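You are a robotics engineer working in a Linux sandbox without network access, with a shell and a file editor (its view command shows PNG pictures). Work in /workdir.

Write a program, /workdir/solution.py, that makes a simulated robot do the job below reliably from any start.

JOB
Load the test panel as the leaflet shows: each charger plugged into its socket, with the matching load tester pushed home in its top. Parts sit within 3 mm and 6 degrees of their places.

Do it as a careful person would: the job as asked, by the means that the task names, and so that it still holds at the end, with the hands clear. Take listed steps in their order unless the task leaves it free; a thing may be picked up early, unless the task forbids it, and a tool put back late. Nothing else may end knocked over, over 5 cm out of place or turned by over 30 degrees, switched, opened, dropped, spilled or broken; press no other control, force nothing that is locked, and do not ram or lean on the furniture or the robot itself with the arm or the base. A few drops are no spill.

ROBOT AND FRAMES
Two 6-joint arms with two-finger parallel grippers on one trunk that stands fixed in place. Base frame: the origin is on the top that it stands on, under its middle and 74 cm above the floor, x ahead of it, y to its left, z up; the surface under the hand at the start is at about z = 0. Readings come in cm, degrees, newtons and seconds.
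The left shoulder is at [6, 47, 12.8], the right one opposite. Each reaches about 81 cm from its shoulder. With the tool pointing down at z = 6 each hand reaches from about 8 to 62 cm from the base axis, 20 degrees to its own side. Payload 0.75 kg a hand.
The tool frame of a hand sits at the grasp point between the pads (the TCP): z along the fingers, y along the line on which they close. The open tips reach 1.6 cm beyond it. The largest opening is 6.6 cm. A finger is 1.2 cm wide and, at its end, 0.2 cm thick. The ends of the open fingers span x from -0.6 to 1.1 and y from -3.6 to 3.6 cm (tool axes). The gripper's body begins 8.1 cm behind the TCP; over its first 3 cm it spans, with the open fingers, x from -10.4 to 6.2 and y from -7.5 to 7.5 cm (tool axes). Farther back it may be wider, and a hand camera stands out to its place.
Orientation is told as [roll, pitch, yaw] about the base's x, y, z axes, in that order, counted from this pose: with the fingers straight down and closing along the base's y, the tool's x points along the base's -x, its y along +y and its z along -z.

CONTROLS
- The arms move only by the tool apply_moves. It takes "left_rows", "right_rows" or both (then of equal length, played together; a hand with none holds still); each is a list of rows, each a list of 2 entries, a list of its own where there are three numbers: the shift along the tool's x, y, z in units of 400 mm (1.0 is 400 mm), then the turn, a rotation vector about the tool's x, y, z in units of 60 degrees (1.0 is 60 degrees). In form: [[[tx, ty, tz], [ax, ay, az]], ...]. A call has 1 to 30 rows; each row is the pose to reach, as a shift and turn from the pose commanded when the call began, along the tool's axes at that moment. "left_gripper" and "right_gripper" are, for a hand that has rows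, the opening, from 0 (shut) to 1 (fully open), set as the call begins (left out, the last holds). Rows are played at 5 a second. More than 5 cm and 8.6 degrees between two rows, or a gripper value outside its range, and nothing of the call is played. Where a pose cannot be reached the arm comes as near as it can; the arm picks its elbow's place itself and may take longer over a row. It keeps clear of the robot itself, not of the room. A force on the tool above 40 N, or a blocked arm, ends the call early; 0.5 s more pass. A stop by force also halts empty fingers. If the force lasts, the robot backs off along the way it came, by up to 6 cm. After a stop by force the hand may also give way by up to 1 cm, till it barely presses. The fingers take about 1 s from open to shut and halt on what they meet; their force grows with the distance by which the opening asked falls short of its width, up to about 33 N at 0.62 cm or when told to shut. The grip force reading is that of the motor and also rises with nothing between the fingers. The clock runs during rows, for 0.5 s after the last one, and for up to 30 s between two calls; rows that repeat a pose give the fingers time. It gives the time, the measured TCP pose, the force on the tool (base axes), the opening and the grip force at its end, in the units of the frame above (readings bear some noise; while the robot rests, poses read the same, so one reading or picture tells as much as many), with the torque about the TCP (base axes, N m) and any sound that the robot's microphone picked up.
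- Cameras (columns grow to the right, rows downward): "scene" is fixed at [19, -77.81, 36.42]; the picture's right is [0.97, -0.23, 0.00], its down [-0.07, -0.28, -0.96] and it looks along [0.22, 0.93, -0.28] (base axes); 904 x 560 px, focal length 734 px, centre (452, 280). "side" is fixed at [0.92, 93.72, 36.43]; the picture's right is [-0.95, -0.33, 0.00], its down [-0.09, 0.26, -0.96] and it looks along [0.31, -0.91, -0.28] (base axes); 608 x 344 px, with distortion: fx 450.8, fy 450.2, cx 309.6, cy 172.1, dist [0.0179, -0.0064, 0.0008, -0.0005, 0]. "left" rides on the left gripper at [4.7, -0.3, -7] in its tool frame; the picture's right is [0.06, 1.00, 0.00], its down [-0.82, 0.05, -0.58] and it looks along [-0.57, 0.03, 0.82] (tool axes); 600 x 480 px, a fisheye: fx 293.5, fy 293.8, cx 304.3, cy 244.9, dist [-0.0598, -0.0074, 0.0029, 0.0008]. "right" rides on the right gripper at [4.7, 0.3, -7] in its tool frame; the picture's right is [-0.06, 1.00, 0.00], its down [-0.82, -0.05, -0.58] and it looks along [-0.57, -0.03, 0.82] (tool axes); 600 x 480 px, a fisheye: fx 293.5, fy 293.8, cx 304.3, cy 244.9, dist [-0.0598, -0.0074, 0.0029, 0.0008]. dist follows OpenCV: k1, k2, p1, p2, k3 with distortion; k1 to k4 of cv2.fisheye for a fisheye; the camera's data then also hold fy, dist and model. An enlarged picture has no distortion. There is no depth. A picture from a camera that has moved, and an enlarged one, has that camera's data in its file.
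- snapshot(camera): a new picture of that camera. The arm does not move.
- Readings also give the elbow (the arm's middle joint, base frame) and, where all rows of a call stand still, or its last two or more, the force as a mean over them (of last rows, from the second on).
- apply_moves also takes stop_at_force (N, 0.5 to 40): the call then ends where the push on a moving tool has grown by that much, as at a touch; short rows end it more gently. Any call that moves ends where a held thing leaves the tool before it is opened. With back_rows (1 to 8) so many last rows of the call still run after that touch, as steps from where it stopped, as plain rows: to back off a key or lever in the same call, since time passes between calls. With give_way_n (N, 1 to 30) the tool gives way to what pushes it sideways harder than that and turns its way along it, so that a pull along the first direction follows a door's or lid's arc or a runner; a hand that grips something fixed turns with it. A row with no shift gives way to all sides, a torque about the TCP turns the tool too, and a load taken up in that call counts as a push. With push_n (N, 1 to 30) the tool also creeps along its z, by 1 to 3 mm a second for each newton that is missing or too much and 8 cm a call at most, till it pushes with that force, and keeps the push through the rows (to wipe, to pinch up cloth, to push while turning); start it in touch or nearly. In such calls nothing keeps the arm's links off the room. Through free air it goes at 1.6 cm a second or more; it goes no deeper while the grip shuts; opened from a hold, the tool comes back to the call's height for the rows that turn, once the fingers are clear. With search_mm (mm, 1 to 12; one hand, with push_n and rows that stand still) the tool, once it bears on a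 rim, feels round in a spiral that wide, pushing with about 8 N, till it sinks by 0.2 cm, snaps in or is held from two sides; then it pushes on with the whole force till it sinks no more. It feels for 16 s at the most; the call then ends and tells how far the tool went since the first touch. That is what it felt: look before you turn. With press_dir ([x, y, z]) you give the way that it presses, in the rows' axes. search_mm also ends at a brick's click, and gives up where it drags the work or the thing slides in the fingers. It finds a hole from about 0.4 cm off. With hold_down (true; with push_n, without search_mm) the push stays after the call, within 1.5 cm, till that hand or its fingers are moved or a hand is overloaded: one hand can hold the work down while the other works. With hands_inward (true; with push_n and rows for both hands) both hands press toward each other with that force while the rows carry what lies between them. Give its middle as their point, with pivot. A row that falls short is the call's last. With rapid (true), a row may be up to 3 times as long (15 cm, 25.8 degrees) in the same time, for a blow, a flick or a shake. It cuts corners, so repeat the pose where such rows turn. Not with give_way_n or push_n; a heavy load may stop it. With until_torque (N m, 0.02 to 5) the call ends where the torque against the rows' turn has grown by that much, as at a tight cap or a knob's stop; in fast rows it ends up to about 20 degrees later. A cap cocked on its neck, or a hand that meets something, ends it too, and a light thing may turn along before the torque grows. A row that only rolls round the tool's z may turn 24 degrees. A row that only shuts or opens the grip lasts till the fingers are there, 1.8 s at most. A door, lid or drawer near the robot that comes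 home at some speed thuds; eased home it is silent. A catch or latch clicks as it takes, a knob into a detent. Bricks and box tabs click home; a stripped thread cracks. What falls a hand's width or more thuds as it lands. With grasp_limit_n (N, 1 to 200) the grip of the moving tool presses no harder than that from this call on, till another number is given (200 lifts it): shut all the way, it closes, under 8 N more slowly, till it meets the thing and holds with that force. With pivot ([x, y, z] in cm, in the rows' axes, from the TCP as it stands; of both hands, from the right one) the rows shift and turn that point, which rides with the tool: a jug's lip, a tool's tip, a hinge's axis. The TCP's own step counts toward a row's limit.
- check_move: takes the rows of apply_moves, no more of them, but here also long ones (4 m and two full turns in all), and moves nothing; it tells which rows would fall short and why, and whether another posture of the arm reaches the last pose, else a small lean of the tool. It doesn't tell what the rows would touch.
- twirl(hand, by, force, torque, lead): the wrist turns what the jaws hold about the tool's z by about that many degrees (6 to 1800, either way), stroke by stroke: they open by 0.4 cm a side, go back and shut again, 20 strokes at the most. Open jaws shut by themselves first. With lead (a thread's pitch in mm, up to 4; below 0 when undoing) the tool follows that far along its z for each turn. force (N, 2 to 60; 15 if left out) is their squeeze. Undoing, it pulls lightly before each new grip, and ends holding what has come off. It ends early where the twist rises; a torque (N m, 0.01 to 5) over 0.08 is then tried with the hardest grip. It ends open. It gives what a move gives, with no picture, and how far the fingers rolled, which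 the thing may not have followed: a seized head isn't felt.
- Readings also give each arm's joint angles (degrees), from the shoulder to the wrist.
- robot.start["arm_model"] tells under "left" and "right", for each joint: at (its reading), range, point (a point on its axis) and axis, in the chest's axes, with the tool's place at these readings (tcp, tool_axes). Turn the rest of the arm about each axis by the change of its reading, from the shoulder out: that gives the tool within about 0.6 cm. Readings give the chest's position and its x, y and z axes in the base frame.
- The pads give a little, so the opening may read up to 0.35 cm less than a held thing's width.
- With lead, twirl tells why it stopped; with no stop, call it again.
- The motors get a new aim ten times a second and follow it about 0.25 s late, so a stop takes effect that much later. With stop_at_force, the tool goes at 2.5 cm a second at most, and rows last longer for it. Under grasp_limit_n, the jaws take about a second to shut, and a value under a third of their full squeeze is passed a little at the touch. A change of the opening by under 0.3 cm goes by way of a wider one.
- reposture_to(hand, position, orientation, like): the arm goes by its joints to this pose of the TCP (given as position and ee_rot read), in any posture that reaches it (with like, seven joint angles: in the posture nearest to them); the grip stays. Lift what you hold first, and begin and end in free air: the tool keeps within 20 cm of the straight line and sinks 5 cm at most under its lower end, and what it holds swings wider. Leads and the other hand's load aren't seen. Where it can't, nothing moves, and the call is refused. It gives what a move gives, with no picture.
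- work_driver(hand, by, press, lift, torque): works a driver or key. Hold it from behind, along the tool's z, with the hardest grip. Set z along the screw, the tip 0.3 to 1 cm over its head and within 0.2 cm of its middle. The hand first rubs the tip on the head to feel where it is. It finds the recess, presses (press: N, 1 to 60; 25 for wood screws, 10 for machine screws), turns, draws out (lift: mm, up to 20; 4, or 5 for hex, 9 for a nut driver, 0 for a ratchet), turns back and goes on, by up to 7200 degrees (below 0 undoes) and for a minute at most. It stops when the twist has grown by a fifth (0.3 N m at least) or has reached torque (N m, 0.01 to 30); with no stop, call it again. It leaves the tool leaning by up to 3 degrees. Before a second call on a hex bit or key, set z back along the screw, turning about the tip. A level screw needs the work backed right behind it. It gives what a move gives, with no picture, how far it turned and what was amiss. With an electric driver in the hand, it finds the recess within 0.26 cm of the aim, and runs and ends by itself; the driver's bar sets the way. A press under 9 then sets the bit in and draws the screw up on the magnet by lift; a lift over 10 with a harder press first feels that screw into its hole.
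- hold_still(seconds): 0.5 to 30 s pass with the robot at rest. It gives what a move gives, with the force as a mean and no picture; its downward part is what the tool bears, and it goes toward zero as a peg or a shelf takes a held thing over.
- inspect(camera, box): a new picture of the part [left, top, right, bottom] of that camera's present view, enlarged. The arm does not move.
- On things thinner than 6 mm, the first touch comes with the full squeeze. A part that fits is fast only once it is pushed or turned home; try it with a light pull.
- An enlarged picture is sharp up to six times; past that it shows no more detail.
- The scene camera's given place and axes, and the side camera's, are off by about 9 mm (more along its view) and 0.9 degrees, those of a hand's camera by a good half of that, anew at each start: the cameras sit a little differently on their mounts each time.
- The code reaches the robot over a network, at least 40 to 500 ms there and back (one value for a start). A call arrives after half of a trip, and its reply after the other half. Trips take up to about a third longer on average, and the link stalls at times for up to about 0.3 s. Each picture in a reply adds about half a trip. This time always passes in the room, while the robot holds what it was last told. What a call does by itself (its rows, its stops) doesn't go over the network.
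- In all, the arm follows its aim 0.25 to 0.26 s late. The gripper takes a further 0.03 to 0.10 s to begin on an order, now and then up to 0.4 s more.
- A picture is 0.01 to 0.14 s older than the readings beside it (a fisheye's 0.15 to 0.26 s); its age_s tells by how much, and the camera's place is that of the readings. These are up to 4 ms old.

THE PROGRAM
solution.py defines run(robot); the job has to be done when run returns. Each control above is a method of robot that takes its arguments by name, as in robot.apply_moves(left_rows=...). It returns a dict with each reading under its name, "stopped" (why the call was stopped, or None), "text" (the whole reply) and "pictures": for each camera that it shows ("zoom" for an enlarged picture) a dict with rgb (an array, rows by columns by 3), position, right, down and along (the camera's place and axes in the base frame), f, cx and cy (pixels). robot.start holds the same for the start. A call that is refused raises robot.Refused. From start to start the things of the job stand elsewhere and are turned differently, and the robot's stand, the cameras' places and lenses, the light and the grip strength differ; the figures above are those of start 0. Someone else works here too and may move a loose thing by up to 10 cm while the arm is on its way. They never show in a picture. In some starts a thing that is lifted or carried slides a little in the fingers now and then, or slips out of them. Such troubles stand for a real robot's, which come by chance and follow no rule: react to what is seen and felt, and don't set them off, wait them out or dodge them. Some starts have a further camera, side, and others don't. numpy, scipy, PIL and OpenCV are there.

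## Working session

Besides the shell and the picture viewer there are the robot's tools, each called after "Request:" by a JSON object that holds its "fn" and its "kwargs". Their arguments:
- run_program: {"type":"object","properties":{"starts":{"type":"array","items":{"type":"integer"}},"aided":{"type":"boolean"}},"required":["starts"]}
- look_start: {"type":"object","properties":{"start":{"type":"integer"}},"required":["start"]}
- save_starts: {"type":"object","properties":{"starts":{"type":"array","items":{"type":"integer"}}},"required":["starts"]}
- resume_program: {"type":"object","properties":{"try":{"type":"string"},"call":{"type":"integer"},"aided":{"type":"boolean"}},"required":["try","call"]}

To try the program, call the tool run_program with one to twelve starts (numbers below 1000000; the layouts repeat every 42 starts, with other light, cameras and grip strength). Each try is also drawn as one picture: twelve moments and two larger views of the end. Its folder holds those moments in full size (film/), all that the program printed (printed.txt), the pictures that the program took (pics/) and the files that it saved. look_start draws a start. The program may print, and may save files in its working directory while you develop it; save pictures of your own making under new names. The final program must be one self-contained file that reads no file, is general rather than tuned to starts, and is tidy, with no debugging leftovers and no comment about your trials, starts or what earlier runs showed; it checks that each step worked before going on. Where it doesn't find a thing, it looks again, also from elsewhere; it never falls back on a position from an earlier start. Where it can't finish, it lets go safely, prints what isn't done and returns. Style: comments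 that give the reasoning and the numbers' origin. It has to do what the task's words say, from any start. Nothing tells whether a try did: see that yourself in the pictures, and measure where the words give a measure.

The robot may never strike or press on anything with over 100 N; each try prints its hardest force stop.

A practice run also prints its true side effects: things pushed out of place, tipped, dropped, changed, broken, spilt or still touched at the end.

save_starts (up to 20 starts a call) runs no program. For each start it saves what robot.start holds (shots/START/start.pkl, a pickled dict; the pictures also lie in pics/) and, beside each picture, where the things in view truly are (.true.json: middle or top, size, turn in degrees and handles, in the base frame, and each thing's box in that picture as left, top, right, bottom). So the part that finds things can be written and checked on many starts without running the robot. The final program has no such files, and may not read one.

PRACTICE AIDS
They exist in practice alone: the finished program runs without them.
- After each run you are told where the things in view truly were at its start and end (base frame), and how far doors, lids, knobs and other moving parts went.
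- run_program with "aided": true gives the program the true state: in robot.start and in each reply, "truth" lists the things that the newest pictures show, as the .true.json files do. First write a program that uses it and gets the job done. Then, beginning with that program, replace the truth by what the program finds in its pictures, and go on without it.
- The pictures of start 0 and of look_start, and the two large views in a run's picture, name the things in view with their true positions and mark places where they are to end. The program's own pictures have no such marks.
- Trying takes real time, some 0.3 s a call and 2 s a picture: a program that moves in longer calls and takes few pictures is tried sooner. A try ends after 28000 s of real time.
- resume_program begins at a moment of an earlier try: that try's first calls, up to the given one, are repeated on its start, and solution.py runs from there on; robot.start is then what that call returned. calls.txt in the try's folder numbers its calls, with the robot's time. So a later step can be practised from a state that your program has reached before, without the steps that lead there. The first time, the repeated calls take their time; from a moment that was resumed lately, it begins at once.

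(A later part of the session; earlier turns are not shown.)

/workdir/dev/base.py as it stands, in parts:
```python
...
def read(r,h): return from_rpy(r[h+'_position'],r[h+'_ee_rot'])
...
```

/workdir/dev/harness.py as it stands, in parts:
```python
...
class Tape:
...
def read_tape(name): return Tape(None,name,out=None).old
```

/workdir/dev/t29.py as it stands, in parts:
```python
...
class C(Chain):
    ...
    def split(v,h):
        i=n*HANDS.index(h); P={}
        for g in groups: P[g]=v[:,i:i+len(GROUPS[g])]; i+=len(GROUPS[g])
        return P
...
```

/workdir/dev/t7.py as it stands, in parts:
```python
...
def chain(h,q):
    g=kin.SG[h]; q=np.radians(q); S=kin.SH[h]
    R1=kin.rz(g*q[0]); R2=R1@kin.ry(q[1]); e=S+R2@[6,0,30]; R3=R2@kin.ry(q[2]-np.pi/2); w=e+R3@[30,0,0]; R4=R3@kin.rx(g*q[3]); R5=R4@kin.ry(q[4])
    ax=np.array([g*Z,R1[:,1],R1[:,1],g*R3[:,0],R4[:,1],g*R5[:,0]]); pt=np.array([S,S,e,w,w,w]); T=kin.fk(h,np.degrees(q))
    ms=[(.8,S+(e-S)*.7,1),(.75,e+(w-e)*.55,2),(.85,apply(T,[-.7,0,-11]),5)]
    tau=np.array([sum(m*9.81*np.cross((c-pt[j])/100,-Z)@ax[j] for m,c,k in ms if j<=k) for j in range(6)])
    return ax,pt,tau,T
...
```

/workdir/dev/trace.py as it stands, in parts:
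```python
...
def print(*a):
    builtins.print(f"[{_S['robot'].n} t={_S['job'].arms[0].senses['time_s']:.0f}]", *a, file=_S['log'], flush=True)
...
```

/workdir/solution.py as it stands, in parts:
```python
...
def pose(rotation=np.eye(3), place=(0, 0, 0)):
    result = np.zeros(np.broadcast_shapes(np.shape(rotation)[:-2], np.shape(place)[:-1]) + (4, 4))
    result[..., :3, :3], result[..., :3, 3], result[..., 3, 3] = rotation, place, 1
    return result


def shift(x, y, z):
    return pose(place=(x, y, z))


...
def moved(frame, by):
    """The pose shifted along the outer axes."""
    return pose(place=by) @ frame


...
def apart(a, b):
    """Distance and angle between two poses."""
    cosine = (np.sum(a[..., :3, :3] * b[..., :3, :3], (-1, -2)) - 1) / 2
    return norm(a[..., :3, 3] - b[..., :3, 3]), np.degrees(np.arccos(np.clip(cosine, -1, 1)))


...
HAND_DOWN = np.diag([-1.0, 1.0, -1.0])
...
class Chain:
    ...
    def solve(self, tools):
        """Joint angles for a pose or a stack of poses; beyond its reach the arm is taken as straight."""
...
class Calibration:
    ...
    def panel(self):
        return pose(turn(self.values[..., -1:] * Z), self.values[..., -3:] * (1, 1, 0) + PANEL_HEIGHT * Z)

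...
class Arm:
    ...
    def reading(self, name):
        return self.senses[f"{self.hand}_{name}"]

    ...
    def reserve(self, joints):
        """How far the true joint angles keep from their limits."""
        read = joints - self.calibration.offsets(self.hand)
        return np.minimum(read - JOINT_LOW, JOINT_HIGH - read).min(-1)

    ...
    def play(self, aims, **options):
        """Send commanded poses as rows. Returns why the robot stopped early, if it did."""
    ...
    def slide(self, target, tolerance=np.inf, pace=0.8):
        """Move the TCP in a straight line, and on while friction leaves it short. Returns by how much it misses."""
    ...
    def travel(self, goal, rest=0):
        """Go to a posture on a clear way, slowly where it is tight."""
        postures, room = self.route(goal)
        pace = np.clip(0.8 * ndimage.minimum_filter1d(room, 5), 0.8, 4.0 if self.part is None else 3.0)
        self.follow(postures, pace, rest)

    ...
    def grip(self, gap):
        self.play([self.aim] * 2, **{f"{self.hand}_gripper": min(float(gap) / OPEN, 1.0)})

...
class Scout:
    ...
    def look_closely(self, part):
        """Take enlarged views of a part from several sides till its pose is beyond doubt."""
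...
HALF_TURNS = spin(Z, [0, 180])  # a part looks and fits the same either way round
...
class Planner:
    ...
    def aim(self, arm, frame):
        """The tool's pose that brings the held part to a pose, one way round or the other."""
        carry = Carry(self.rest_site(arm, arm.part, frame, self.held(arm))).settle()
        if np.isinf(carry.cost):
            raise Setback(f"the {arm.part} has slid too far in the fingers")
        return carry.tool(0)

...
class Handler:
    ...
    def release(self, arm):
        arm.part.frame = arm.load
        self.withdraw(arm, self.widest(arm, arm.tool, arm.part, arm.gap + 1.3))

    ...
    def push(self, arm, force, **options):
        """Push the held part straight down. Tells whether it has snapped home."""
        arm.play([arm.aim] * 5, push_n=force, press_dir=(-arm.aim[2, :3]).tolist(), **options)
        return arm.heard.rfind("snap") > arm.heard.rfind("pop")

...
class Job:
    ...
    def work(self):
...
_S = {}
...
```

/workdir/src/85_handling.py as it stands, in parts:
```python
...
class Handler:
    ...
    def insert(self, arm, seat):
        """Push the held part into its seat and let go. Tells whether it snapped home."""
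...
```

```bash
cd /workdir; ls -la runs/020*/ | grep -v "^d" | head -60; python3 dev/sum.py 020 2>&1 | cut -c1-900; free -m; dmesg 2>/dev/null | tail -5
```

```text
runs/020_start100/:
total 24476
-rw-r--r--  1 agent agent        0 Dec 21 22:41 log.txt
-rw-r--r--  1 agent agent        0 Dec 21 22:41 printed.txt
-rw-r--r--  1 agent agent   108562 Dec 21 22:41 solution.py
-rw-r--r--  1 agent agent 24935030 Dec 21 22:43 tape.pkl

runs/020_start101/:
total 24480
-rw-r--r--  1 agent agent        0 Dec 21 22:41 log.txt
-rw-r--r--  1 agent agent        0 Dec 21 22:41 printed.txt
-rw-r--r--  1 agent agent   108562 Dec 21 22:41 solution.py
-rw-r--r--  1 agent agent 24936541 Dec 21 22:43 tape.pkl

runs/020_start109/:
total 135176
-rw-r--r--  1 agent agent     11073 Jan  1  1970 calls.txt
-rw-r--r--  1 agent agent   1665662 Jan  1  1970 film.png
-rw-r--r--  1 agent agent     10952 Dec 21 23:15 log.txt
-rw-r--r--  1 agent agent         0 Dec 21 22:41 printed.txt
-rw-r--r--  1 agent agent    108562 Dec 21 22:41 solution.py
-rw-r--r--  1 agent agent 136586154 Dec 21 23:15 tape.pkl

runs/020_start114/:
total 146352
-rw-r--r--  1 agent agent     11463 Jan  1  1970 calls.txt
-rw-r--r--  1 agent agent   1635579 Jan  1  1970 film.png
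-rw-r--r--  1 agent agent     10915 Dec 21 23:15 log.txt
-rw-r--r--  1 agent agent         0 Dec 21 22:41 printed.txt
-rw-r--r--  1 agent agent    108562 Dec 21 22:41 solution.py
-rw-r--r--  1 agent agent 148060547 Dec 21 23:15 tape.pkl

runs/020_start90/:
total 23632
-rw-r--r--  1 agent agent        0 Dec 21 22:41 log.txt
-rw-r--r--  1 agent agent        0 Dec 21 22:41 printed.txt
-rw-r--r--  1 agent agent   108562 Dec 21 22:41 solution.py
-rw-r--r--  1 agent agent 24069380 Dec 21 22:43 tape.pkl

runs/020_start95/:
total 24476
-rw-r--r--  1 agent agent        0 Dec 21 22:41 log.txt
-rw-r--r--  1 agent agent        0 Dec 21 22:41 printed.txt
-rw-r--r--  1 agent agent   108562 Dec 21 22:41 solution.py
-rw-r--r--  1 agent agent 24935695 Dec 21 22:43 tape.pkl

runs/020_start98/:
total 274632
-rw-r--r--  1 agent agent     22755 Jan  1  1970 calls.txt
-rw-r--r--  1 agent agent   1793792 Jan  1  1970 film.png
-rw-r--r--  1 agent agent     26659 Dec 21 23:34 log.txt
-rw-r--r--  1 agent agent         0 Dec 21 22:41 printed.txt
-rw-r--r--  1 agent agent    108562 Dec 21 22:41 solution.py
-rw-r--r--  1 agent agent 279221557 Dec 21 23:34 tape.pkl

runs/020_start99/:
total 24476
-rw-r--r--  1 agent agent        0 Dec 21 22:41 log.txt
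-rw-r--r--  1 agent agent        0 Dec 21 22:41 printed.txt
-rw-r--r--  1 agent agent   108562 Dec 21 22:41 solution.py
== 020_start100

== 020_start101

== 020_start109
54 parts True 29 
59 gre c L seat c4.9 w4.4 51>42t | 4:S -0.26 8s
84 bla c L seat c5.9 w4.4 44>48u | glance 0.41 | 4:no 0.29 5s | plain:no 0.35 5s | 106 Setback: the black charger is not home yet
110 bla c L seat c0.7 w2.8 5>6u | plain:S -0.64 3s
127 whi c L rest c6.8 w4.4 30>30u
149 whi c L seat c2.4 w4.4 72>18t | 4:S -0.16 5s
174 bla c L rest c1.7 w4.4 3>6t
195 bla c R seat c2.6 w4.4 71>24t | 4:S -0.27 9s
221 whi c L rest c1.9 w4.4 17>18t
242 whi c R seat c2.3 w4.4 74>18t | 4:S -0.11 5s
269 gre c L rest c2.1 w4.4 18>18u
291 gre c L seat c2.5 w4.4 77>12t | 4:S -0.34 5s
317 yel t R seat c1.8 w1.3 24>24t | miss 0.29/3 | 4:S -0.03 9s
350 red t R seat c1.0 w1.3 6>6t | miss 0.19/3 | 4:S 0.04 6s
375 blu t R seat c0.7 w2.2 6>6t | 4:S -0. 4s
398 blu t R seat c1.3 w1.3 18>18u | 4:S -0.01 4s
423 yel t R seat c0.7 w2.2 4>6t | 4:S -0.02 4s
447 red t R seat c0.6 w2.2 1>0t | miss 0.33/3 | 4:S -0.04 5s | 481 The panel is loaded. | 481 cpu 197 panel [28.43  0.97  0.32]
== 020_start114
54 parts True 32 
59 gre c L seat c7.7 w4.4 29>60u | glance 0.00 NONE | 62 Setback: the green charger is no longer where it was | close! green  0.69 30.83 m0.00 l-6.3 | 66 Setback: the green charger is not where it was
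91 parts True 34 
96 gre c L seat c8.1 w4.4 31>60u | 109 Setback: the green charger has slid too far in the fingers
126 gre c R seat c2.9 w4.4 59>30u | 4:S -0.16 5s
151 bla c L seat c8.0 w4.4 33>60t | load 0.48/0.48 0.12 0.3 | 4:S -0.47 5s
176 whi c L seat c0.9 w4.4 34>6t | 4:S -0.14 4s
200 bla c R rest c3.1 w5.0 0>1t
224 bla c R seat c2.5 w4.4 71>18t | 4:S -0.21 4s
249 whi c L rest c1.8 w4.4 1>0t
272 whi c L seat c2.2 w4.4 78>12t | 4:S -0.12 5s
298 gre c R rest c1.9 w4.4 5>6t
322 gre c L seat c2.3 w4.4 79>12t | 4:S -0.18 4s
348 yel t R seat c1.1 w1.3 12>12u | 4:S -0. 4s
373 red t R seat c0.8 w1.3 0>0t | 4:S -0.04 4s
396 blu t R seat c0.7 w2.2 5>6t | 4:S -0.01 5s
419 blu t R seat c0.9 w1.3 6>6u | 4:S -0.03 6s
443 yel t R seat c0.9 w1.3 6>6u | 4:S -0.03 4s
467 red t R seat c0.7 w2.2 2>0t | miss 0.09/3 | 4:S -0.01 4s | 500 The panel is loaded. | 500 cpu 232 panel [22.88 -4.09 -0.33]
== 020_start90

== 020_start95

== 020_start98
54 parts True 25 
59 gre c L rest c2.2 w4.4 23>24t | miss 0.11/3
84 gre c R seat c2.7 w4.4 69>24t | 4:no -0.1 13s | plain:no -0.04 4s | 106 Setback: the green charger is not home yet
110 gre c R seat c0.7 w2.8 4>6u | plain:no -0.12 2s | 125 Setback: the green charger is not home yet
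129 gre c R seat c0.7 w2.8 4>6u | plain:no -0.28 2s | 144 Setback: the green charger is not home yet
148 gre c R seat c0.7 w2.8 4>6u | plain:no -0.2 2s
169 bla c L seat c6.0 w4.4 35>54t | glance 0.02 NONE | 172 Setback: the black charger is no longer where it was | close! black  0.44 4.34 m0.00 l-7.2 | 176 Setback: the black charger is not where it was
197 parts True 31 
202 bla c L rest c6.4 w4.4 13>1t | load 0.63/0.65 0.16 10.1
230 bla c L seat c2.2 w4.4 78>12t | 4:no 0.19 4s | plain:no 0.02 4s | 255 Setback: the black charger is not home yet
259 bla c L seat c0.9 w2.8 13>12u | plain:no -0.53 2s | 269 stop: row 1 (row 1: the arm can't take that pose from this posture; short by 0.0 cm and 3.0 degrees) | 275 Setback: the black charger is not home yet
279 bla c L seat c0.9 w2.8 9>12u | plain:no 0.16 2s | 296 Setback: the black charger is not home yet
300 bla c L seat c0.9 w2.8 9>12u | plain:no -0.47 2s | 317 Setback: the black charger is not home yet
321 bla c L seat c0.9 w2.8 9>12u | plain:no -0.31 2s | 337 Setback: the black charger is not home yet
341 bla c L seat c0.9 w2.8 9>12u | plain:no -0.05 2s
361 whi c L seat c4.7 w4.4 49>42t | 4:no 0.28 5s | load 0.48/0.56 0.13 9.5 | plain:no 0.08 4s | 382 Setback: the white charger is not home yet
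386 whi c L seat c0.6 w4.4 1>0t | plain:S -0.5 2s
403 bla c L rest c1.8 w4.4 3>0t
424 bla c R seat c2.9 w4.4 69>24t | load 0.54/0.60 0.18 8.5 | 4:no -1.96 17s | load 0.18/0.29 0.0 0.0 | load 0.21/0.34 0.0 0.0 | 6:no -1.98 20s | load 0.20/0.33 0.0 0.0 | load 0.20/0.33 0.0 0.0 | 8:no -2.03 20s | load 0.20/0.33 0.0 0.0 | plain:no -2.1 4s | 469 Setback: the black charger is not home yet | close! black  0.93 93.58 m0.72 l3.3
473 bla c R seat c6.2 w4.4 38>54u | 4:S -0.12 5s
497 whi c L rest c2.9 w5.0 0>1t
518 whi c L seat c1.9 w4.4 77>12t | 4:no 0.17 4s | plain:S -0.07 4s
545 gre c L rest c1.9 w4.4 5>6t
566 gre c L seat c2.0 w4.4 78>12t | 4:S -0.5 5s
591 yel t R seat c2.3 w1.3 35>36t | 4:S -0.02 6s
614 red t R seat c1.2 w1.3 18>18t | 4:S 0.13 5s
639 blu t R seat c0.8 w1.3 6>6t | 4:S 0.22 4s
662 blu t R seat c1.6 w1.3 24>24u | 4:S -0.39 17s
685 yel t R seat c0.9 w1.3 7>6u | 4:S 0.14 5s
708 red t R seat c0.7 w2.2 0>0t | 4:S 0. 4s | 740 Setback: the blue tester is no longer home
744 blu t R seat c0.8 w1.3 11>12u | plain:no 0.01 2s | 759 Setback: the blue tester is not home yet
763 blu t R seat c0.8 w1.3 9>12u | plain:no -0.04 2s | 778 Setback: the blue tester is not home yet
782 blu t R seat c0.8 w1.3 9>12u | plain:no -0.11 2s | 797 Setback: the blue tester is not home yet
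801 blu t R seat c0.8 w1.3 9>12u | plain:no -0.27 2s | 816 Setback: the blue tester is not home yet
820 blu t R seat c0.8 w1.3 9>12u | plain:no 0.02 2s | 835 Setback: the blue tester is not home yet
839 blu t R seat c0.8 w1.3 9>12u | plain:no -0.01 2s | 850 heard snap | 855 Setback: the blue tester is not home yet
859 blu t R seat c0.8 w1.3 10>12u | plain:no -0.06 2s | 874 Setback: the blue tester is not home yet
878 blu t R seat c0.8 w1.3 10>12u | plain:no -0.04 2s | 893 Setback: the blue tester is not home yet
897 blu t R seat c0.8 w1.3 10>12u | plain:no 0.01 2s | 913 Setback: the blue tester is not home yet
917 blu t R seat c0.8 w1.3 10>12u | plain:no -0.06 2s | 932 Setback: the blue tester is not home yet
936 blu t R seat c0.8 w1.3 10>12u | plain:no -0.1 2s | 951 Setback: the blue tester is not home yet
955 blu t R seat c0.8 w1.3 10>12u | plain:no -0.25 2s | 970 Setback: the blue tester is not home yet | 971 Not done: the tester at socket 3 | 971 cpu 315 panel [32.89  1.14  0.22]
== 020_start99

               total        used        free      shared  buff/cache   available
Mem:            3984         345        3491          13         370        3639
Swap:              0           0           0
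```

```bash
cd /workdir; awk -F'[][ ]' '($2>=84 && $2<=168) || ($2>=226 && $2<=360)' runs/020_start98/log.txt | grep -v "glance\|picked" | cut -c1-200
```

```text
[84 t=209]  close green charger [28.38  9.02  6.3 ] z [-0.69 -0.72 -0.06] moved [0.1  3.61] merit 0.68 lead 2.6 from 80
[84 t=209] PLAN green charger right seat [37.5 -6.9  7.5] cost 2.7 w 4.4 tilt 69>24 cam top skew 0
[96 t=246]  load sup 0.65/0.65 n 104 [-0.08 -0.01 -0.2 ] [ 1.7 -1.8  1.4]
[101 t=267]  PUSH 26 4 no from [-0.01 -0.02  2.24] [-0.1 -0.2 -0.1] to [-0.05  0.17 -0.1 ] [-0.4 -3.5 -0.4] 13s
[102 t=267]  load sup 0.63/0.64 n 104 [ 0.34  0.02 -0.07] [ 0.2  2.1 -0.7]
[103 t=271]  PUSH 30 plain no from [0.24 0.16 0.13] [-0.5 -5.6  0.4] to [ 0.43  0.17 -0.04] [ 0.6 -7.   0.3] 4s
[106 t=280] Setback: the green charger is not home yet
[110 t=290]  close green charger [37.5  -6.64  7.65] z [0.01 0.03 1.  ] moved [0.44 8.1 ] merit 0.73 lead 1.9 from 106
[110 t=290] PLAN green charger right seat [37.5 -6.9  7.5] cost 0.7 w 2.8 tilt 4>6 cam under skew 0
[119 t=312]  PUSH 30 plain no from [ 0.06  0.25 -0.01] [-2.3  0.3  0.5] to [ 0.1   0.33 -0.12] [-1.  -0.6  0.3] 2s
[125 t=326]  close green charger [37.55 -6.65  7.72] z [0.01 0.04 1.  ] moved [0.32 2.82] merit 0.74 lead 1.9 from 121
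[125 t=326] Setback: the green charger is not home yet
[129 t=338]  close green charger [37.54 -6.63  7.71] z [0.01 0.04 1.  ] moved [0.02 0.18] merit 0.74 lead 1.9 from 125
[129 t=338] PLAN green charger right seat [37.5 -6.9  7.5] cost 0.7 w 2.8 tilt 4>6 cam under skew 0
[138 t=358]  PUSH 30 plain no from [ 0.08  0.27 -0.01] [-2.6  0.2  0.3] to [ 0.09  0.38 -0.28] [-1.3 -0.6  0.1] 2s
[144 t=373]  close green charger [37.54 -6.64  7.72] z [0.02 0.04 1.  ] moved [0.31 2.92] merit 0.74 lead 1.7 from 140
[144 t=373] Setback: the green charger is not home yet
[148 t=384]  close green charger [37.57 -6.63  7.68] z [0.01 0.04 1.  ] moved [0.05 0.54] merit 0.74 lead 1.8 from 144
[148 t=384] PLAN green charger right seat [37.5 -6.9  7.5] cost 0.7 w 2.8 tilt 4>6 cam under skew 0
[157 t=405]  PUSH 30 plain no from [ 0.1   0.26 -0.04] [-2.9  0.5  0.2] to [ 0.12  0.35 -0.2 ] [-1.4 -0.4  0.1] 2s
[164 t=422]  close green charger [37.55 -6.66  7.68] z [0.01 0.04 1.  ] moved [0.28 2.74] merit 0.74 lead 1.8 from 160
[230 t=643]  close black charger [28.51  9.13  6.27] z [-1.    0.01  0.01] moved [0.1  0.83] merit 0.73 lead 2.9 from 226
[230 t=643] PLAN black charger left seat [37.4  1.1  7.5] cost 2.2 w 4.4 tilt 78>12 cam top skew 0
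[243 t=680]  load sup 0.60/0.60 n 164 [ 0.1   0.01 -0.27] [-0.5 -0.7  0.3]
[250 t=697]  PUSH 26 4 no from [-0.1  -0.01  2.1 ] [ 0.1  0.2 -0.3] to [ 0.02 -0.09  0.19] [-0.8 -0.9 -0.3] 4s
[251 t=697]  load sup 0.50/0.52 n 164 [-0.04 -0.01  0.04] [ 0.3 -1.3 -0.6]
[252 t=701]  PUSH 30 plain no from [-0.02 -0.08  0.13] [-0.6  0.4  0.3] to [ 0.05 -0.06  0.02] [-1.8 -0.5  0.2] 4s
[255 t=710] Setback: the black charger is not home yet
[259 t=721]  close black charger [37.42  1.11  7.84] z [0.01 0.01 1.  ] moved [0.32 2.23] merit 0.67 lead 1.7 from 255
[259 t=721] PLAN black charger left seat [37.4  1.1  7.5] cost 0.9 w 2.8 tilt 13>12 cam under skew 0
[268 t=743]  PUSH 30 plain no from [-0.12 -0.03 -0.09] [-0.4  0.3 -0.4] to [-0.03 -0.35 -0.53] [-2.4 -0.7 -0.3] 2s
[269 t=745]   stop: row 1 (row 1: the arm can't take that pose from this posture; short by 0.0 cm and 3.0 degrees)
[275 t=763]  close black charger [37.44  0.98  7.81] z [-0.   -0.05  1.  ] moved [0.36 3.35] merit 0.68 lead 1.3 from 271
[275 t=763] Setback: the black charger is not home yet
[279 t=778]  close black charger [37.43  0.98  7.8 ] z [-0.01 -0.06  1.  ] moved [0.02 1.1 ] merit 0.67 lead 1.9 from 275
[279 t=778] PLAN black charger left seat [37.4  1.1  7.5] cost 0.9 w 2.8 tilt 9>12 cam under skew 0
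[289 t=802]  PUSH 30 plain no from [-0.01 -0.31  0.23] [4.2 0.3 0.2] to [-0.06 -0.35  0.16] [ 2.4 -0.8  0.3] 2s
[296 t=820]  close black charger [37.44  1.    7.79] z [ 0.   -0.05  1.  ] moved [0.33 3.44] merit 0.65 lead 1.5 from 292
[296 t=820] Setback: the black charger is not home yet
[300 t=834]  close black charger [37.43  0.96  7.75] z [ 0.   -0.05  1.  ] moved [0.06 0.46] merit 0.66 lead 1.4 from 296
[300 t=834] PLAN black charger left seat [37.4  1.1  7.5] cost 0.9 w 2.8 tilt 9>12 cam under skew 0
[310 t=857]  PUSH 30 plain no from [-0.04 -0.18 -0.33] [ 3.6 -0.   0. ] to [-0.02 -0.29 -0.47] [ 2.2 -0.8  0.1] 2s
[317 t=876]  close black charger [37.42  0.95  7.8 ] z [ 0.02 -0.04  1.  ] moved [0.36 3.18] merit 0.65 lead 1.4 from 313
[317 t=876] Setback: the black charger is not home yet
[321 t=888]  close black charger [37.43  0.95  7.77] z [ 0.   -0.06  1.  ] moved [0.04 1.46] merit 0.66 lead 1.5 from 317
[321 t=888] PLAN black charger left seat [37.4  1.1  7.5] cost 0.9 w 2.8 tilt 9>12 cam under skew 0
[330 t=909]  PUSH 30 plain no from [-0.05 -0.24  0.03] [ 3.9  0.5 -0.1] to [-0.02 -0.43 -0.31] [ 2.3 -0.1 -0. ] 2s
[337 t=928]  close black charger [37.43  0.98  7.79] z [ 0.01 -0.05  1.  ] moved [0.33 3.36] merit 0.66 lead 1.5 from 333
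[337 t=928] Setback: the black charger is not home yet
[341 t=941]  close black charger [37.43  0.96  7.75] z [ 0.   -0.05  1.  ] moved [0.04 0.38] merit 0.67 lead 1.7 from 337
[341 t=941] PLAN black charger left seat [37.4  1.1  7.5] cost 0.9 w 2.8 tilt 9>12 cam under skew 0
[350 t=962]  PUSH 30 plain no from [-0.05 -0.29  0.01] [ 3.3  0.1 -0.2] to [-0.02 -0.37 -0.05] [ 1.9 -0.7 -0. ] 2s
[357 t=980]  close black charger [37.43  0.97  7.74] z [ 0.01 -0.04  1.  ] moved [0.3  3.18] merit 0.65 lead 1.4 from 353
```

```bash
cd /workdir; awk -F'[][ ]' '($2>=420 && $2<=473) || ($2>=636 && $2<=780)|| ($2>=835 && $2<=860)' runs/020_start98/log.txt | grep -v "picked" | cut -c1-200
```

```text
[424 t=1163]  close black charger [28.36  9.16  6.28] z [-0.68 -0.73 -0.05] moved [0.12 3.48] merit 0.67 lead 3.2 from 420
[424 t=1163] PLAN black charger right seat [28.4 -6.9  7.5] cost 2.9 w 4.4 tilt 69>24 cam top skew 0
[428 t=1179]  glance sup 0.69 n 132 cover [7.24 7.41] [0.12 0.22 0.1 ] 1.3 
[437 t=1203]  load sup 0.54/0.60 n 164 [ 0.1   0.04 -0.18] [-1.   8.5 -0.3]
[440 t=1209]  load sup 0.60/0.60 n 164 [-0.02  0.03  0.05] [-0.9  0.1 -0.2]
[445 t=1233]  PUSH 26 4 no from [ 0.19 -0.04  1.97] [-0.2 -0.  -0.6] to [ 1.26 -0.06 -1.96] [ 0.  -1.3 -0.1] 17s
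[446 t=1233]  load sup 0.18/0.29 n 108 [0. 0. 0.] [0. 0. 0.]
[449 t=1240]  load sup 0.21/0.34 n 108 [0. 0. 0.] [0. 0. 0.]
[454 t=1269]  PUSH 26 6 no from [-0.01  0.14  2.2 ] [-0.  -0.   0.3] to [ 0.81  0.13 -1.98] [ 0.6 -0.2  0.6] 20s
[455 t=1269]  load sup 0.20/0.33 n 108 [0. 0. 0.] [0. 0. 0.]
[459 t=1278]  load sup 0.20/0.33 n 108 [0. 0. 0.] [0. 0. 0.]
[464 t=1306]  PUSH 26 8 no from [ 0.04 -0.09  1.9 ] [-0.5  0.1 -0. ] to [ 0.16 -0.53 -2.03] [-0.2 -0.7 -0.1] 20s
[465 t=1306]  load sup 0.20/0.33 n 108 [0. 0. 0.] [0. 0. 0.]
[466 t=1310]  PUSH 30 plain no from [ 0.16 -0.53 -2.03] [-0.2 -0.7 -0.1] to [ 0.08 -0.5  -2.1 ] [ 1.1 -1.7 -0. ] 4s
[469 t=1318] Setback: the black charger is not home yet
[473 t=1330]  close black charger [28.62 -7.17  6.3 ] z [ 1.    0.01 -0.03] moved [ 0.93 93.58] merit 0.72 lead 3.3 from 469
[473 t=1330] PLAN black charger right seat [28.4 -6.9  7.5] cost 6.2 w 4.4 tilt 38>54 cam under skew 0
[639 t=1773]  close blue tester [ 33.45 -25.36   4.17] z [-0.  0.  1.] moved [0.07 0.48] merit 0.82 lead 3.2 from 635
[639 t=1773] PLAN blue tester right seat [37.4 -6.8 12.6] cost 0.8 w 1.3 tilt 6>6 cam top skew 0
[642 t=1782]  glance sup 0.83 n 70 cover [4.64 5.07] [0.   0.08 0.  ] 0.3 
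[650 t=1803]  load sup 0.81/0.81 n 68 [ 0.05  0.05 -0.13] [-0.3  0.1  0.3]
[655 t=1814]  PUSH 16 4 SNAP from [-0.01  0.11  1.09] [0.1 0.  0. ] to [0.16 0.18 0.22] [ 1.  -0.9  0. ] 4s
[658 t=1820]  glance sup 0.79 n 100 cover [4.48 5.07] [0.07 0.22 0.05] 0.8 
[662 t=1832]  close blue tester [ 40.7  -25.34   4.19] z [-0.02  0.01  1.  ] moved [0.12 2.52] merit 0.80 lead 2.7 from 658
[662 t=1832] PLAN blue tester right seat [28.4  9.1 12.6] cost 1.6 w 1.3 tilt 24>24 cam under skew 0
[665 t=1841]  glance sup 0.79 n 70 cover [6.04 6.55] [-0.04  0.08  0.01] 0.8 
[673 t=1861]  load sup 0.78/0.77 n 82 [ 0.12  0.03 -0.1 ] [ 0.2 -0.1  0.6]
[678 t=1886]  PUSH 16 4 SNAP from [-0.21  0.06  0.87] [-0.1  0.4  0. ] to [ 0.01  0.05 -0.39] [ 4.8 -0.9  0.1] 17s
[681 t=1891]  glance sup 0.82 n 94 cover [6.55 7.24] [0.06 0.03 0.  ] 0.7 
[685 t=1905]  close yellow tester [ 33.5  -30.65   4.18] z [-0.03  0.01  1.  ] moved [0.1  2.63] merit 0.84 lead 3.2 from 681
[685 t=1905] PLAN yellow tester right seat [28.4  1.1 12.6] cost 0.9 w 1.3 tilt 7>6 cam under skew 0
[688 t=1912]  glance sup 0.85 n 70 cover [5.47 5.95] [-0.09  0.    0.01] 2.5 
[696 t=1932]  load sup 0.79/0.80 n 69 [-0.08  0.05 -0.17] [-0.1  0.2  0.2]
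[701 t=1946]  PUSH 16 4 SNAP from [-0.07 -0.03  1.08] [0.1 0.2 0.2] to [0.05 0.07 0.14] [ 2.7 -1.1 -0.1] 5s
[704 t=1951]  glance sup 0.80 n 100 cover [5.57 6.25] [ 0.09  0.25 -0.  ] 0.9 
[708 t=1962]  close red tester [ 33.4  -20.07   4.21] z [0.01 0.   1.  ] moved [0.07 1.2 ] merit 0.80 lead 2.9 from 704
[708 t=1962] PLAN red tester right seat [28.4 -6.9 12.6] cost 0.7 w 2.2 tilt 0>0 cam top skew 0
[711 t=1969]  glance sup 0.85 n 106 cover [5.09 6.66] [-0.01 -0.01  0.02] 0.5 
[719 t=1990]  load sup 0.82/0.82 n 108 [-0.14  0.04 -0.09] [-0.1 -0.2  0.4]
[724 t=2002]  PUSH 16 4 SNAP from [-0.04  0.08  1.18] [ 0.  -0.1  0.2] to [0.05 0.   0.  ] [ 0.2 -0.4  0.2] 4s
[727 t=2007]  glance sup 0.83 n 136 cover [5.02 6.98] [-0.02  0.12  0.01] 0.5 
[730 t=2020]  glance sup 0.83 n 131 cover [5.39 7.65] [ 0.07  0.12 -0.  ] 1.0 
[731 t=2020]  glance sup 0.84 n 124 cover [ 7.62 10.81] [-0.09  0.15 -0.01] 1.3 
[732 t=2020]  glance sup 0.85 n 124 cover [6.9  9.64] [0.2  0.21 0.  ] 1.1 
[733 t=2020]  glance sup 0.84 n 124 cover [6.76 8.87] [ 0.02  0.1  -0.02] 0.8 
[734 t=2020]  glance sup 0.83 n 124 cover [6.44 8.99] [-0.01 -0.03 -0.02] 0.2 
[735 t=2020]  glance sup 0.81 n 124 cover [ 7.92 10.66] [0.24 0.19 0.02] 0.9 
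[740 t=2044]  close blue tester [37.47 -6.64 12.86] z [0.01 0.02 1.  ] moved [0.34 2.02] merit 0.78 lead 3.1 from 735
[740 t=2044] Setback: the blue tester is no longer home
[744 t=2059]  close blue tester [37.45 -6.62 12.86] z [0.01 0.02 1.  ] moved [0.03 0.41] merit 0.77 lead 2.9 from 740
[744 t=2059] PLAN blue tester right seat [37.4 -6.8 12.6] cost 0.8 w 1.3 tilt 11>12 cam under skew 0
[747 t=2069]  glance sup 0.85 n 100 cover [6.   6.64] [ 0.03  0.06 -0.  ] 0.9 
[753 t=2082]  PUSH 24 plain no from [-0.04  0.23  0.13] [-1.   0.1  0.8] to [0.13 0.5  0.01] [ 0.9 -1.2  0.5] 2s
[759 t=2097]  close blue tester [37.45 -6.38 12.84] z [0.01 0.05 1.  ] moved [0.53 3.43] merit 0.77 lead 3.0 from 755
[759 t=2097] Setback: the blue tester is not home yet
[763 t=2108]  close blue tester [37.49 -6.38 12.79] z [0.01 0.05 1.  ] moved [0.06 0.65] merit 0.77 lead 3.1 from 759
[763 t=2108] PLAN blue tester right seat [37.4 -6.8 12.6] cost 0.8 w 1.3 tilt 9>12 cam under skew 0
[766 t=2116]  glance sup 0.85 n 100 cover [5.83 6.4 ] [ 0.01 -0.01 -0.  ] 1.5 
[772 t=2128]  PUSH 24 plain no from [0.02 0.46 0.06] [-2.6 -0.5  0.4] to [ 0.08  0.6  -0.04] [-1.  -1.6  0.3] 2s
[778 t=2143]  close blue tester [37.44 -6.4  12.84] z [0.   0.05 1.  ] moved [0.51 3.25] merit 0.77 lead 3.0 from 774
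[778 t=2143] Setback: the blue tester is not home yet
[835 t=2285]  close blue tester [37.45 -6.39 12.74] z [0.01 0.05 1.  ] moved [0.48 3.85] merit 0.78 lead 3.4 from 831
[835 t=2285] Setback: the blue tester is not home yet
[839 t=2296]  close blue tester [37.48 -6.42 12.75] z [0.01 0.04 1.  ] moved [0.05 1.47] merit 0.77 lead 3.5 from 835
[839 t=2296] PLAN blue tester right seat [37.4 -6.8 12.6] cost 0.8 w 1.3 tilt 9>12 cam under skew 0
[842 t=2303]  glance sup 0.85 n 100 cover [5.74 6.35] [-0.01  0.04 -0.  ] 0.4 
[849 t=2318]  PUSH 24 plain no from [0.1  0.44 0.07] [-2.8 -0.   1.1] to [ 0.16  0.56 -0.01] [-1.3 -1.   0.8] 2s
[850 t=2320]   heard snap
[855 t=2334]  close blue tester [37.47 -6.44 12.79] z [0.01 0.04 1.  ] moved [0.45 3.63] merit 0.78 lead 3.4 from 851
[855 t=2334] Setback: the blue tester is not home yet
[859 t=2346]  close blue tester [37.48 -6.41 12.75] z [0.01 0.04 1.  ] moved [0.05 1.22] merit 0.77 lead 3.5 from 855
[859 t=2346] PLAN blue tester right seat [37.4 -6.8 12.6] cost 0.8 w 1.3 tilt 10>12 cam under skew 0
```

```bash
cd /workdir; cat dev/exp.py dev/u1.py; tail -8 runs/020_start98/log.txt | cut -c1-200; sed -n 98,110p runs/020_start98/calls.txt
```

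```text
# helpers for the aided experiments
from harness import Tape,read_tape
def rig(robot):
    cal=Calibration(); senses=dict(robot.start); bench=Bench(cal,[Chain(robot.start,h).shoulder for h in HANDS])
    arms=[Arm(robot,h,bench,senses) for h in HANDS]; arms[0].other,arms[1].other=arms[1],arms[0]
    return cal,bench,arms,Scout(arms,bench)
def replay_pictures(name,upto=10**9,learn=True,values=None):
    """all hand pictures of a try, with the calibration redone"""
    robot=Tape(None,name,out=None); cal,bench,arms,scout=rig(robot); senses=arms[0].senses; pics=[]; hands=dict(zip(HANDS,arms))
    if values is not None: cal.values=values; cal.knows_panel=True
    else:
        for a in arms: a.find_mount(a.picture(robot.start['pictures'][a.hand]))
    for i,(n,kw,r) in enumerate(robot.old[1:upto],1):
        if isinstance(r,str): continue
        if n in ('snapshot','inspect'):
            if kw['camera'] not in HANDS: continue
            p=hands[kw['camera']].picture(list(r['pictures'].values())[0]); p.call=i; pics.append(p)
            if n=='snapshot':
                scout.pictures.append(p)
                if learn: scout.sight_panel(p)
        elif n!='check_move': senses.update(r)
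    for p in pics: p.arm.place(p)
    scout.balance()
    for p in pics: p.arm.place(p)
    return cal,bench,arms,scout,pics,robot
def all_truth(entries):
    th=[]
    for n,kw,r in entries:
        for t in (r.get('truth') or []) if isinstance(r,dict) else []:
            if not any(t['name']==u['name'] and norm(np.subtract(t['centre'],u['centre']))<1.5 for u in th): th.append(t)
    return th
def quiet():
    f=open('log.txt','w')
    def p(*a):
        import builtins; builtins.print(*a,file=f,flush=True)
    globals()['print']=p
exec(open('/workdir/dev/load.py').read())
from harness import *
name=sys.argv[1]; tape=read_tape(name)
for a in sys.argv[2:]:
    lo,hi=map(int,a.split('-'))
    for n in range(lo,hi+1):
        nm,kw,r=tape[n]
        if isinstance(r,str): print(n,nm,r[:100]); continue
        h='left' if 'left_rows' in kw else 'right' if 'right_rows' in kw else None
        if h is None: print(n,nm); continue
        rows=np.array(kw[h+'_rows']); 
        print(n,nm,h,len(rows),'last',rows[-1,0]*40,rows[-1,1]*60,{k:v for k,v in kw.items() if 'rows' not in k},'pos',r[h+'_position'],r[h+'_ee_rot'],'F',r[h+'_force'],r['stopped'])
    print()
[955 t=2584] PLAN blue tester right seat [37.4 -6.8 12.6] cost 0.8 w 1.3 tilt 10>12 cam under skew 0
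[958 t=2591]  glance sup 0.85 n 100 cover [5.68 6.31] [ 0.02  0.   -0.02] 0.5 
[963 t=2602]  picked gap 1.19 off [0.01 0.   0.03]
[964 t=2604]  PUSH 24 plain no from [ 0.01  0.33 -0.17] [-2.4 -0.1  0.3] to [ 0.12  0.41 -0.25] [-0.9 -1.3 -0.1] 2s
[970 t=2619]  close blue tester [37.47 -6.49 12.69] z [0.01 0.03 1.  ] moved [0.37 2.41] merit 0.77 lead 3.3 from 966
[970 t=2619] Setback: the blue tester is not home yet
[971 t=2624] Not done: the tester at socket 3
[971 t=2624] cpu 315 panel [32.89  1.14  0.22]
98 251.0 s apply_moves
99 252.6 s apply_moves
100 254.1 s apply_moves
101 267.2 s apply_moves
102 268.1 s inspect
103 271.1 s apply_moves
104 274.3 s apply_moves
105 277.5 s apply_moves
106 279.7 s apply_moves
107 284.2 s apply_moves
108 285.0 s inspect
109 290.3 s apply_moves
110 291.1 s inspect
```

```bash
cd /workdir; python3 dev/u1.py 020_start98 100-104 118-120 249-252 267-270 849-851 | cut -c1-420; python3 - <<'E'
import sys; sys.path.insert(0,'/workdir/dev')
from harness import *
t=read_tape('020_start98')
for n in (101,119,250): print(t[n][2]['text'][:900]); print()
E
```

```text
100 apply_moves right 1 last [-0.14 -0.08  0.34] [-0.    0.13  0.12] {} pos [36.9, -7.16, 10.99] [3.9, 25.7, -176.6] F [0.9, 0.8, 1.2] None
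101 apply_moves right 5 last [0. 0. 0.] [0. 0. 0.] {'push_n': 26, 'press_dir': [-0.4300986626881324, -0.07086089003021616, 0.8999965970035693], 'search_mm': 4} pos [36.81, -6.95, 8.62] [4.4, 29.1, -176.6] F [-1.1, -2.4, 1.8] stopped in row 5 (right hand): it sank and bears again, or is held from two sides; the commanded pose is now the measured one
102 inspect
103 apply_moves right 5 last [0. 0. 0.] [0. 0. 0.] {'push_n': 30, 'press_dir': [-0.4863353804234905, -0.06703495575549072, 0.871196999796945]} pos [36.99, -6.96, 8.43] [3.3, 30.5, -177.2] F [-10.3, -13.5, 22.0] None
104 apply_moves right 2 last [0. 0. 0.] [0. 0. 0.] {'right_gripper': 1.0} pos [36.99, -6.97, 8.42] [3.3, 30.5, -177.3] F [0.0, 0.5, -0.2] None

118 apply_moves right 2 last [0. 0. 0.] [0. 0. 0.] {'right_gripper': 0.0} pos [37.54, -6.58, 8.76] [0.6, -3.2, 92.3] F [-0.3, -0.2, 5.8] None
119 apply_moves right 5 last [0. 0. 0.] [0. 0. 0.] {'push_n': 30, 'press_dir': [0.06070728465594556, 0.003816983888490612, 0.9981483137408472]} pos [37.57, -6.52, 8.65] [-0.4, -4.4, 92.2] F [-5.1, -8.7, 28.1] None
120 apply_moves right 2 last [0. 0. 0.] [0. 0. 0.] {'right_gripper': 0.7636363636363637} pos [37.28, -6.51, 6.74] [0.8, -3.5, 92.1] F [-4.5, -3.8, 8.8] None

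249 apply_moves left 2 last [-0.39 -0.21  1.01] [ 0.47 -0.28  0.26] {} pos [36.64, 0.7, 11.23] [1.2, 12.7, -178.2] F [1.3, -1.6, 0.6] None
250 apply_moves left 5 last [0. 0. 0.] [0. 0. 0.] {'push_n': 26, 'press_dir': [-0.22300430441442212, -0.019910574277577076, 0.9746141027322439], 'search_mm': 4} pos [36.72, 0.62, 9.31] [2.2, 13.8, -178.0] F [1.5, -0.9, 5.2] stopped in row 5 (left hand): it sank and bears again, or is held from two sides; the commanded pose is now the measured one
251 inspect
252 apply_moves left 5 last [0. 0. 0.] [0. 0. 0.] {'push_n': 30, 'press_dir': [-0.23853345757858088, -0.03727971733551727, 0.9704184727688314]} pos [36.77, 0.66, 9.19] [3.5, 14.7, -177.8] F [-9.1, 9.9, 21.8] None

267 apply_moves left 2 last [0. 0. 0.] [0. 0. 0.] {'left_gripper': 0.0} pos [37.26, 0.46, 9.08] [-0.2, -13.7, -88.6] F [1.2, 0.6, 9.4] None
268 apply_moves left 5 last [0. 0. 0.] [0. 0. 0.] {'push_n': 30, 'press_dir': [0.24891785609709227, -0.007452440406105277, 0.9684959277395132]} pos [37.33, 0.18, 8.66] [0.8, -15.7, -88.8] F [-3.8, 6.4, 21.9] None
269 apply_moves left 2 last [0. 0. 0.] [0. 0. 0.] {'left_gripper': 0.7727272727272727} pos [37.4, 0.23, 8.64] [1.0, -15.7, -88.9] F [0.4, 0.0, -0.3] None
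270 apply_moves left 9 last [-1.17  0.17 -6.64] [-1.04 -1.42  0.15] {} pos [36.84, 1.06, 10.52] [0.9, -15.7, -89.1] F [-0.5, 0.0, -2.3] None

849 apply_moves right 5 last [0. 0. 0.] [0. 0. 0.] {'push_n': 24, 'press_dir': [0.17635550261926486, 0.021659524853665357, 0.984088208281666]} pos [37.61, -6.4, 14.05] [-0.9, -10.1, 92.8] F [-1.8, -3.8, 22.2] None
850 apply_moves right 2 last [0. 0. 0.] [0. 0. 0.] {'right_gripper': 0.5272727272727273} pos [37.57, -6.5, 12.17] [0.2, -8.5, 92.9] F [0.3, 1.3, 0.8] None
851 apply_moves right 9 last [-0.47  0.09 -6.57] [ 1.19 -1.24 -0.06] {} pos [37.38, -6.79, 16.28] [0.8, -7.9, 93.1] F [0.1, -1.0, -1.6] None

time_s: 267.2
left_position: [26.98, 50.22, 34.08]
left_ee_rot: [-1.0, -0.8, 1.4]
left_force: [-0.2, 0.9, -0.9]
left_mean force: [0.48, 0.05, 0.17]
left_moment: [0.01, 0.03, -0.03]
left_finger_gap: 6.58
left_gripper_force: 0.2
left_joint angles: [-9.8, -24.0, 0.0, 91.7, 1.2, 111.7, -8.0]
left_elbow: [-0.6, 45.92, 42.33]
right_position: [36.81, -6.95, 8.62]
right_ee_rot: [4.4, 29.1, -176.6]
right_force: [-1.1, -2.4, 1.8]
right_mean force: [-0.09, -0.58, 9.9]
right_moment: [-0.01, -0.02, 0.02]
right_finger_gap: 4.31
right_gripper_force: 23.2
right_joint angles: [62.8, 25.5, 0.0, 86.6, -31.7, 60.3, -105.3]
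right_elbow: [14.52, -30.48, 36.99]
right joints allow a turn about the tool's z of: [280.0, -70.0]
the right tool went since the first touch: [-0.17, 0.05, -1.85]
chest position: [-0.0, 0.01, 12.8]
chest axes: [[1.0, 0.0, 0.0], [0.0, 1.0, 0.0], [0.0, 0.0, 1.0]]
stopped in row 5 (right ha

time_s: 311.5
left_position: [26.97, 50.2, 34.0]
left_ee_rot: [-0.9, -0.8, 1.3]
left_force: [0.1, -0.1, -0.1]
left_mean force: [0.05, 0.08, 0.14]
left_moment: [0.02, 0.0, -0.04]
left_finger_gap: 6.58
left_gripper_force: 0.0
left_joint angles: [-9.6, -24.0, 0.0, 91.8, 1.1, 111.7, -8.0]
left_elbow: [-0.69, 45.6, 42.51]
right_position: [37.57, -6.52, 8.65]
right_ee_rot: [-0.4, -4.4, 92.2]
right_force: [-5.1, -8.7, 28.1]
right_mean force: [-3.4, -6.0, 20.51]
right_moment: [-0.36, 0.24, 0.01]
right_finger_gap: 2.74
right_gripper_force: 22.4
right_joint angles: [51.1, 31.6, 0.0, 71.2, 2.7, 73.6, -41.9]
right_elbow: [19.27, -30.87, 35.29]
right joints allow a turn about the tool's z of: [210.0, -130.0]
chest position: [-0.0, 0.01, 12.8]
chest axes: [[1.0, 0.0, 0.0003], [0.0, 1.0, -0.0001], [-0.0003, 0.0001, 1.0]]

time_s: 696.9
left_position: [36.72, 0.62, 9.31]
left_ee_rot: [2.2, 13.8, -178.0]
left_force: [1.5, -0.9, 5.2]
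left_mean force: [-0.84, 0.27, 7.27]
left_moment: [0.1, -0.06, 0.06]
left_finger_gap: 4.29
left_gripper_force: 22.0
left_joint angles: [60.4, 37.3, 0.0, 61.1, -11.6, 73.4, -115.3]
left_elbow: [17.44, 27.11, 33.14]
right_position: [25.71, -49.27, 34.4]
right_ee_rot: [-0.2, -0.3, 0.5]
right_force: [-0.4, -0.5, 0.3]
right_mean force: [0.18, 0.12, 0.22]
right_moment: [-0.01, -0.04, -0.02]
right_finger_gap: 5.03
right_gripper_force: 0.1
right_joint angles: [-6.4, -25.9, 0.0, 92.4, -0.2, 113.3, -7.0]
right_elbow: [-1.66, -46.16, 42.4]
left joints allow a turn about the tool's z of: [60.0, -290.0]
the left tool went since the first touch: [0.09, -0.01, -0.78]
chest position: [-0.0, 0.01, 12.8]
chest axes: [[1.0, 0.0, 0.0001], [0.0, 1.0, 0.0], [-0.0001, 0.0, 1.0]]
stopped in row 5 (left
```

```bash
cd /workdir; python3 - <<'E'
import sys; sys.path.insert(0,'/workdir/dev')
from harness import *
t=read_tape('020_start98')
for n in (103,104,119,120,268,269,849,850):
    print(n,[l for l in t[n][2]['text'].split('\n') if not any(k in l for k in('_position','_ee_rot','_force','_moment','finger_gap','joint','elbow','chest'))], t[n][2].get('right_mean force' if n<200 or n>300 else 'left_mean force'))
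# plunges on opening after any push
for name in ('020_start98','020_start109','020_start114'):
    t=read_tape(name); out=[]
    for n in range(1,len(t)-3):
        kw=t[n][1]
        if 'push_n' in kw:
            h='left' if 'left_rows' in kw else 'right'
            m=n+1
            while t[m][0]!='apply_moves': m+=1
            if h+'_gripper' in t[m][1]: out.append((n,'s' if 'search_mm' in kw else 'p',t[n][2][h+'_force'][2],round(t[m][2][h+'_position'][2]-t[n][2][h+'_position'][2],1)))
    print(name,out)
E
```

```text
103 ['time_s: 271.1', 'left_mean force: [-0.26, -0.04, -0.6]', 'right_mean force: [-7.61, -8.05, 15.0]'] [-7.61, -8.05, 15.0]
104 ['time_s: 274.3', 'left_mean force: [-0.22, -0.08, -0.33]', 'right_mean force: [-0.31, -0.2, 0.19]'] [-0.31, -0.2, 0.19]
119 ['time_s: 311.5', 'left_mean force: [0.05, 0.08, 0.14]', 'right_mean force: [-3.4, -6.0, 20.51]'] [-3.4, -6.0, 20.51]
120 ['time_s: 313.6', 'left_mean force: [0.27, 0.1, 0.34]', 'right_mean force: [-4.3, -4.41, 12.39]'] [-4.3, -4.41, 12.39]
268 ['time_s: 742.7', 'left_mean force: [-1.62, 4.91, 16.63]', 'right_mean force: [0.08, 0.13, 0.02]'] [-1.62, 4.91, 16.63]
269 ['time_s: 745.3', 'left_mean force: [0.49, -0.51, 0.61]', "left hand out of reach, approached as far as the arm can: row 1 (row 1: the arm can't take that pose from this posture; short by 0.0 cm and 3.0 degrees)", 'right_mean force: [-0.07, 0.05, 0.15]'] [0.49, -0.51, 0.61]
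849 ['time_s: 2318.5', 'left_mean force: [0.2, 0.11, -0.02]', 'right_mean force: [-1.57, -3.42, 17.56]'] [-1.57, -3.42, 17.56]
850 ['time_s: 2320.5', 'left_mean force: [0.06, -0.09, 0.08]', 'right_mean force: [0.09, -0.1, 4.02]', 'heard: snap'] [0.09, -0.1, 4.02]
020_start98 [(103, 'p', 22.0, -0.0), (119, 'p', 28.1, -1.9), (138, 'p', 26.1, -1.9), (157, 'p', 28.0, -0.0), (252, 'p', 21.8, -0.0), (268, 'p', 21.9, -0.0), (289, 'p', 16.3, 0.0), (310, 'p', 25.1, -0.0), (330, 'p', 21.3, -0.1), (350, 'p', 26.4, -0.0), (380, 'p', 19.2, -1.8), (395, 'p', 22.8, -0.0), (466, 'p', 32.3, 0.2), (489, 's', -0.1, 0.0), (537, 'p', 21.0, -0.0), (583, 's', -0.3, -0.0), (607, 's', 1.8, 0.1), (632, 's', 1.1, -0.0), (655, 's', 4.4, -0.0), (678, 's', -4.1, -0.0), (701, 's', 3.6, -0.0), (724, 's', 6.3, -0.0), (753, 'p', 23.1, -1.9), (772, 'p', 21.1, -1.9), (791, 'p', 22.6, -1.9), (810, 'p', 21.2, -1.8), (829, 'p', 21.8, -1.9), (849, 'p', 22.2, -1.9), (868, 'p', 22.1, -1.9), (887, 'p', 22.6, -2.0), (907, 'p', 22.5, -1.9), (926, 'p', 21.5, -1.9), (945, 'p', 22.1, -1.9), (964, 'p', 22.4, -1.8)]
020_start109 [(77, 's', 0.9, -0.0), (104, 'p', 20.0, -2.0), (119, 'p', 24.1, -1.4), (167, 's', 0.5, 0.0), (213, 's', 0.7, -0.0), (260, 's', -0.3, 0.0), (309, 's', 0.6, 0.0), (337, 's', 0.5, 0.0), (368, 's', 2.5, 0.0), (391, 's', 3.9, -0.0), (416, 's', -1.0, 0.0), (440, 's', 4.6, -0.0), (469, 's', 1.7, 0.0)]
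020_start114 [(143, 's', 2.7, 0.0), (169, 's', 2.1, 0.0), (193, 's', -1.5, -0.0), (241, 's', 0.9, -0.0), (290, 's', -0.2, -0.0), (340, 's', -1.2, 0.0), (366, 's', 2.0, 0.0), (389, 's', 5.2, 0.0), (412, 's', 2.8, 0.0), (436, 's', 7.2, -0.0), (460, 's', 2.2, 0.0), (489, 's', 4.6, 0.0)]
```

```bash
cd /workdir; cat > dev/mkexp.py <<'E'
# mkexp.py SOURCE UPTO FILE : the source run's own code replays its tape, then the experiment goes on live
import sys
src,upto,f=sys.argv[1:4]
s=open(f'/workdir/runs/{src}/solution.py').read()
s+=f'''
class _Done(BaseException): pass
class _Tape(Tape):
    def __getattr__(s,name):
        call=Tape.__getattr__(s,name)
        def c(**kw):
            if s.n=={upto} and not _S.get('live'): _S['live']=True; raise _Done()
            return call(**kw)
        return c
def run(robot):
    _S['log']=open('/dev/null','w'); robot=_S['robot']=_Tape(robot,'{src}',{upto}); job=_S['job']=Job(robot)
    try: job.work()
    except _Done: pass
    _S['log']=sys.stdout
    experiment(job)
'''+open(f).read()
open('/workdir/solution.py','w').write(s)
E
cat > dev/e_press.py <<'E'
def show(arm,tag): print(tag,arm.tool[:3,3],'F',arm.reading('force'),'heard',arm.heard,str(arm.senses.get('stopped'))[:110])
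def thumb(job,arm,part,frame,force=30,**o):
    top=frame@shift(0,0,2.5); top=pose(job.bench.calibration.panel()[:3,:3],top[:3,3])
    tools=top@HALF_TURNS@pose(HAND_DOWN)@shift(-0.35,0,-1.65)
    tool=tools[np.argmax(arm.reserve(arm.chain.solve(tools)))]
    arm.grip(2.4); arm.travel(arm.chain.solve(moved(tool,2.5*Z)))
    for r in (1.2,0.4): arm.slide(moved(tool,r*Z),0.3)
    show(arm,'over')
    arm.play([arm.aim]*5,push_n=force,press_dir=(-arm.aim[2,:3]).tolist(),**o); show(arm,'thumb'); print(arm.tool[:3,3]-tool[:3,3],apart(arm.tool,tool),arm.senses['time_s'])
    arm.slide(moved(tool,5*Z),1); show(arm,'up')
def experiment(job):
    arm=[a for a in job.arms if a.part][0]; part=arm.part; h=job.handler
    if MODE==1: h.push(arm,30,search_mm=1); show(arm,'search1')
    if MODE==2:
        arm.play([arm.aim]*15,push_n=30,press_dir=(-arm.aim[2,:3]).tolist(),give_way_n=2); show(arm,'giveway')
    h.release(arm); show(arm,'released')
    if 'snap' not in arm.heard:
        f=job.scout.look_closely(part); part.frame=f.frame
        thumb(job,arm,part,f.frame,**({'search_mm':1} if MODE==1 else {}))
    job.scout.look_closely(part)
E
(echo MODE=1; cat dev/e_press.py) > tmp/e.py; python3 dev/mkexp.py 020_start98 251 tmp/e.py
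```

```text
(no output)
```

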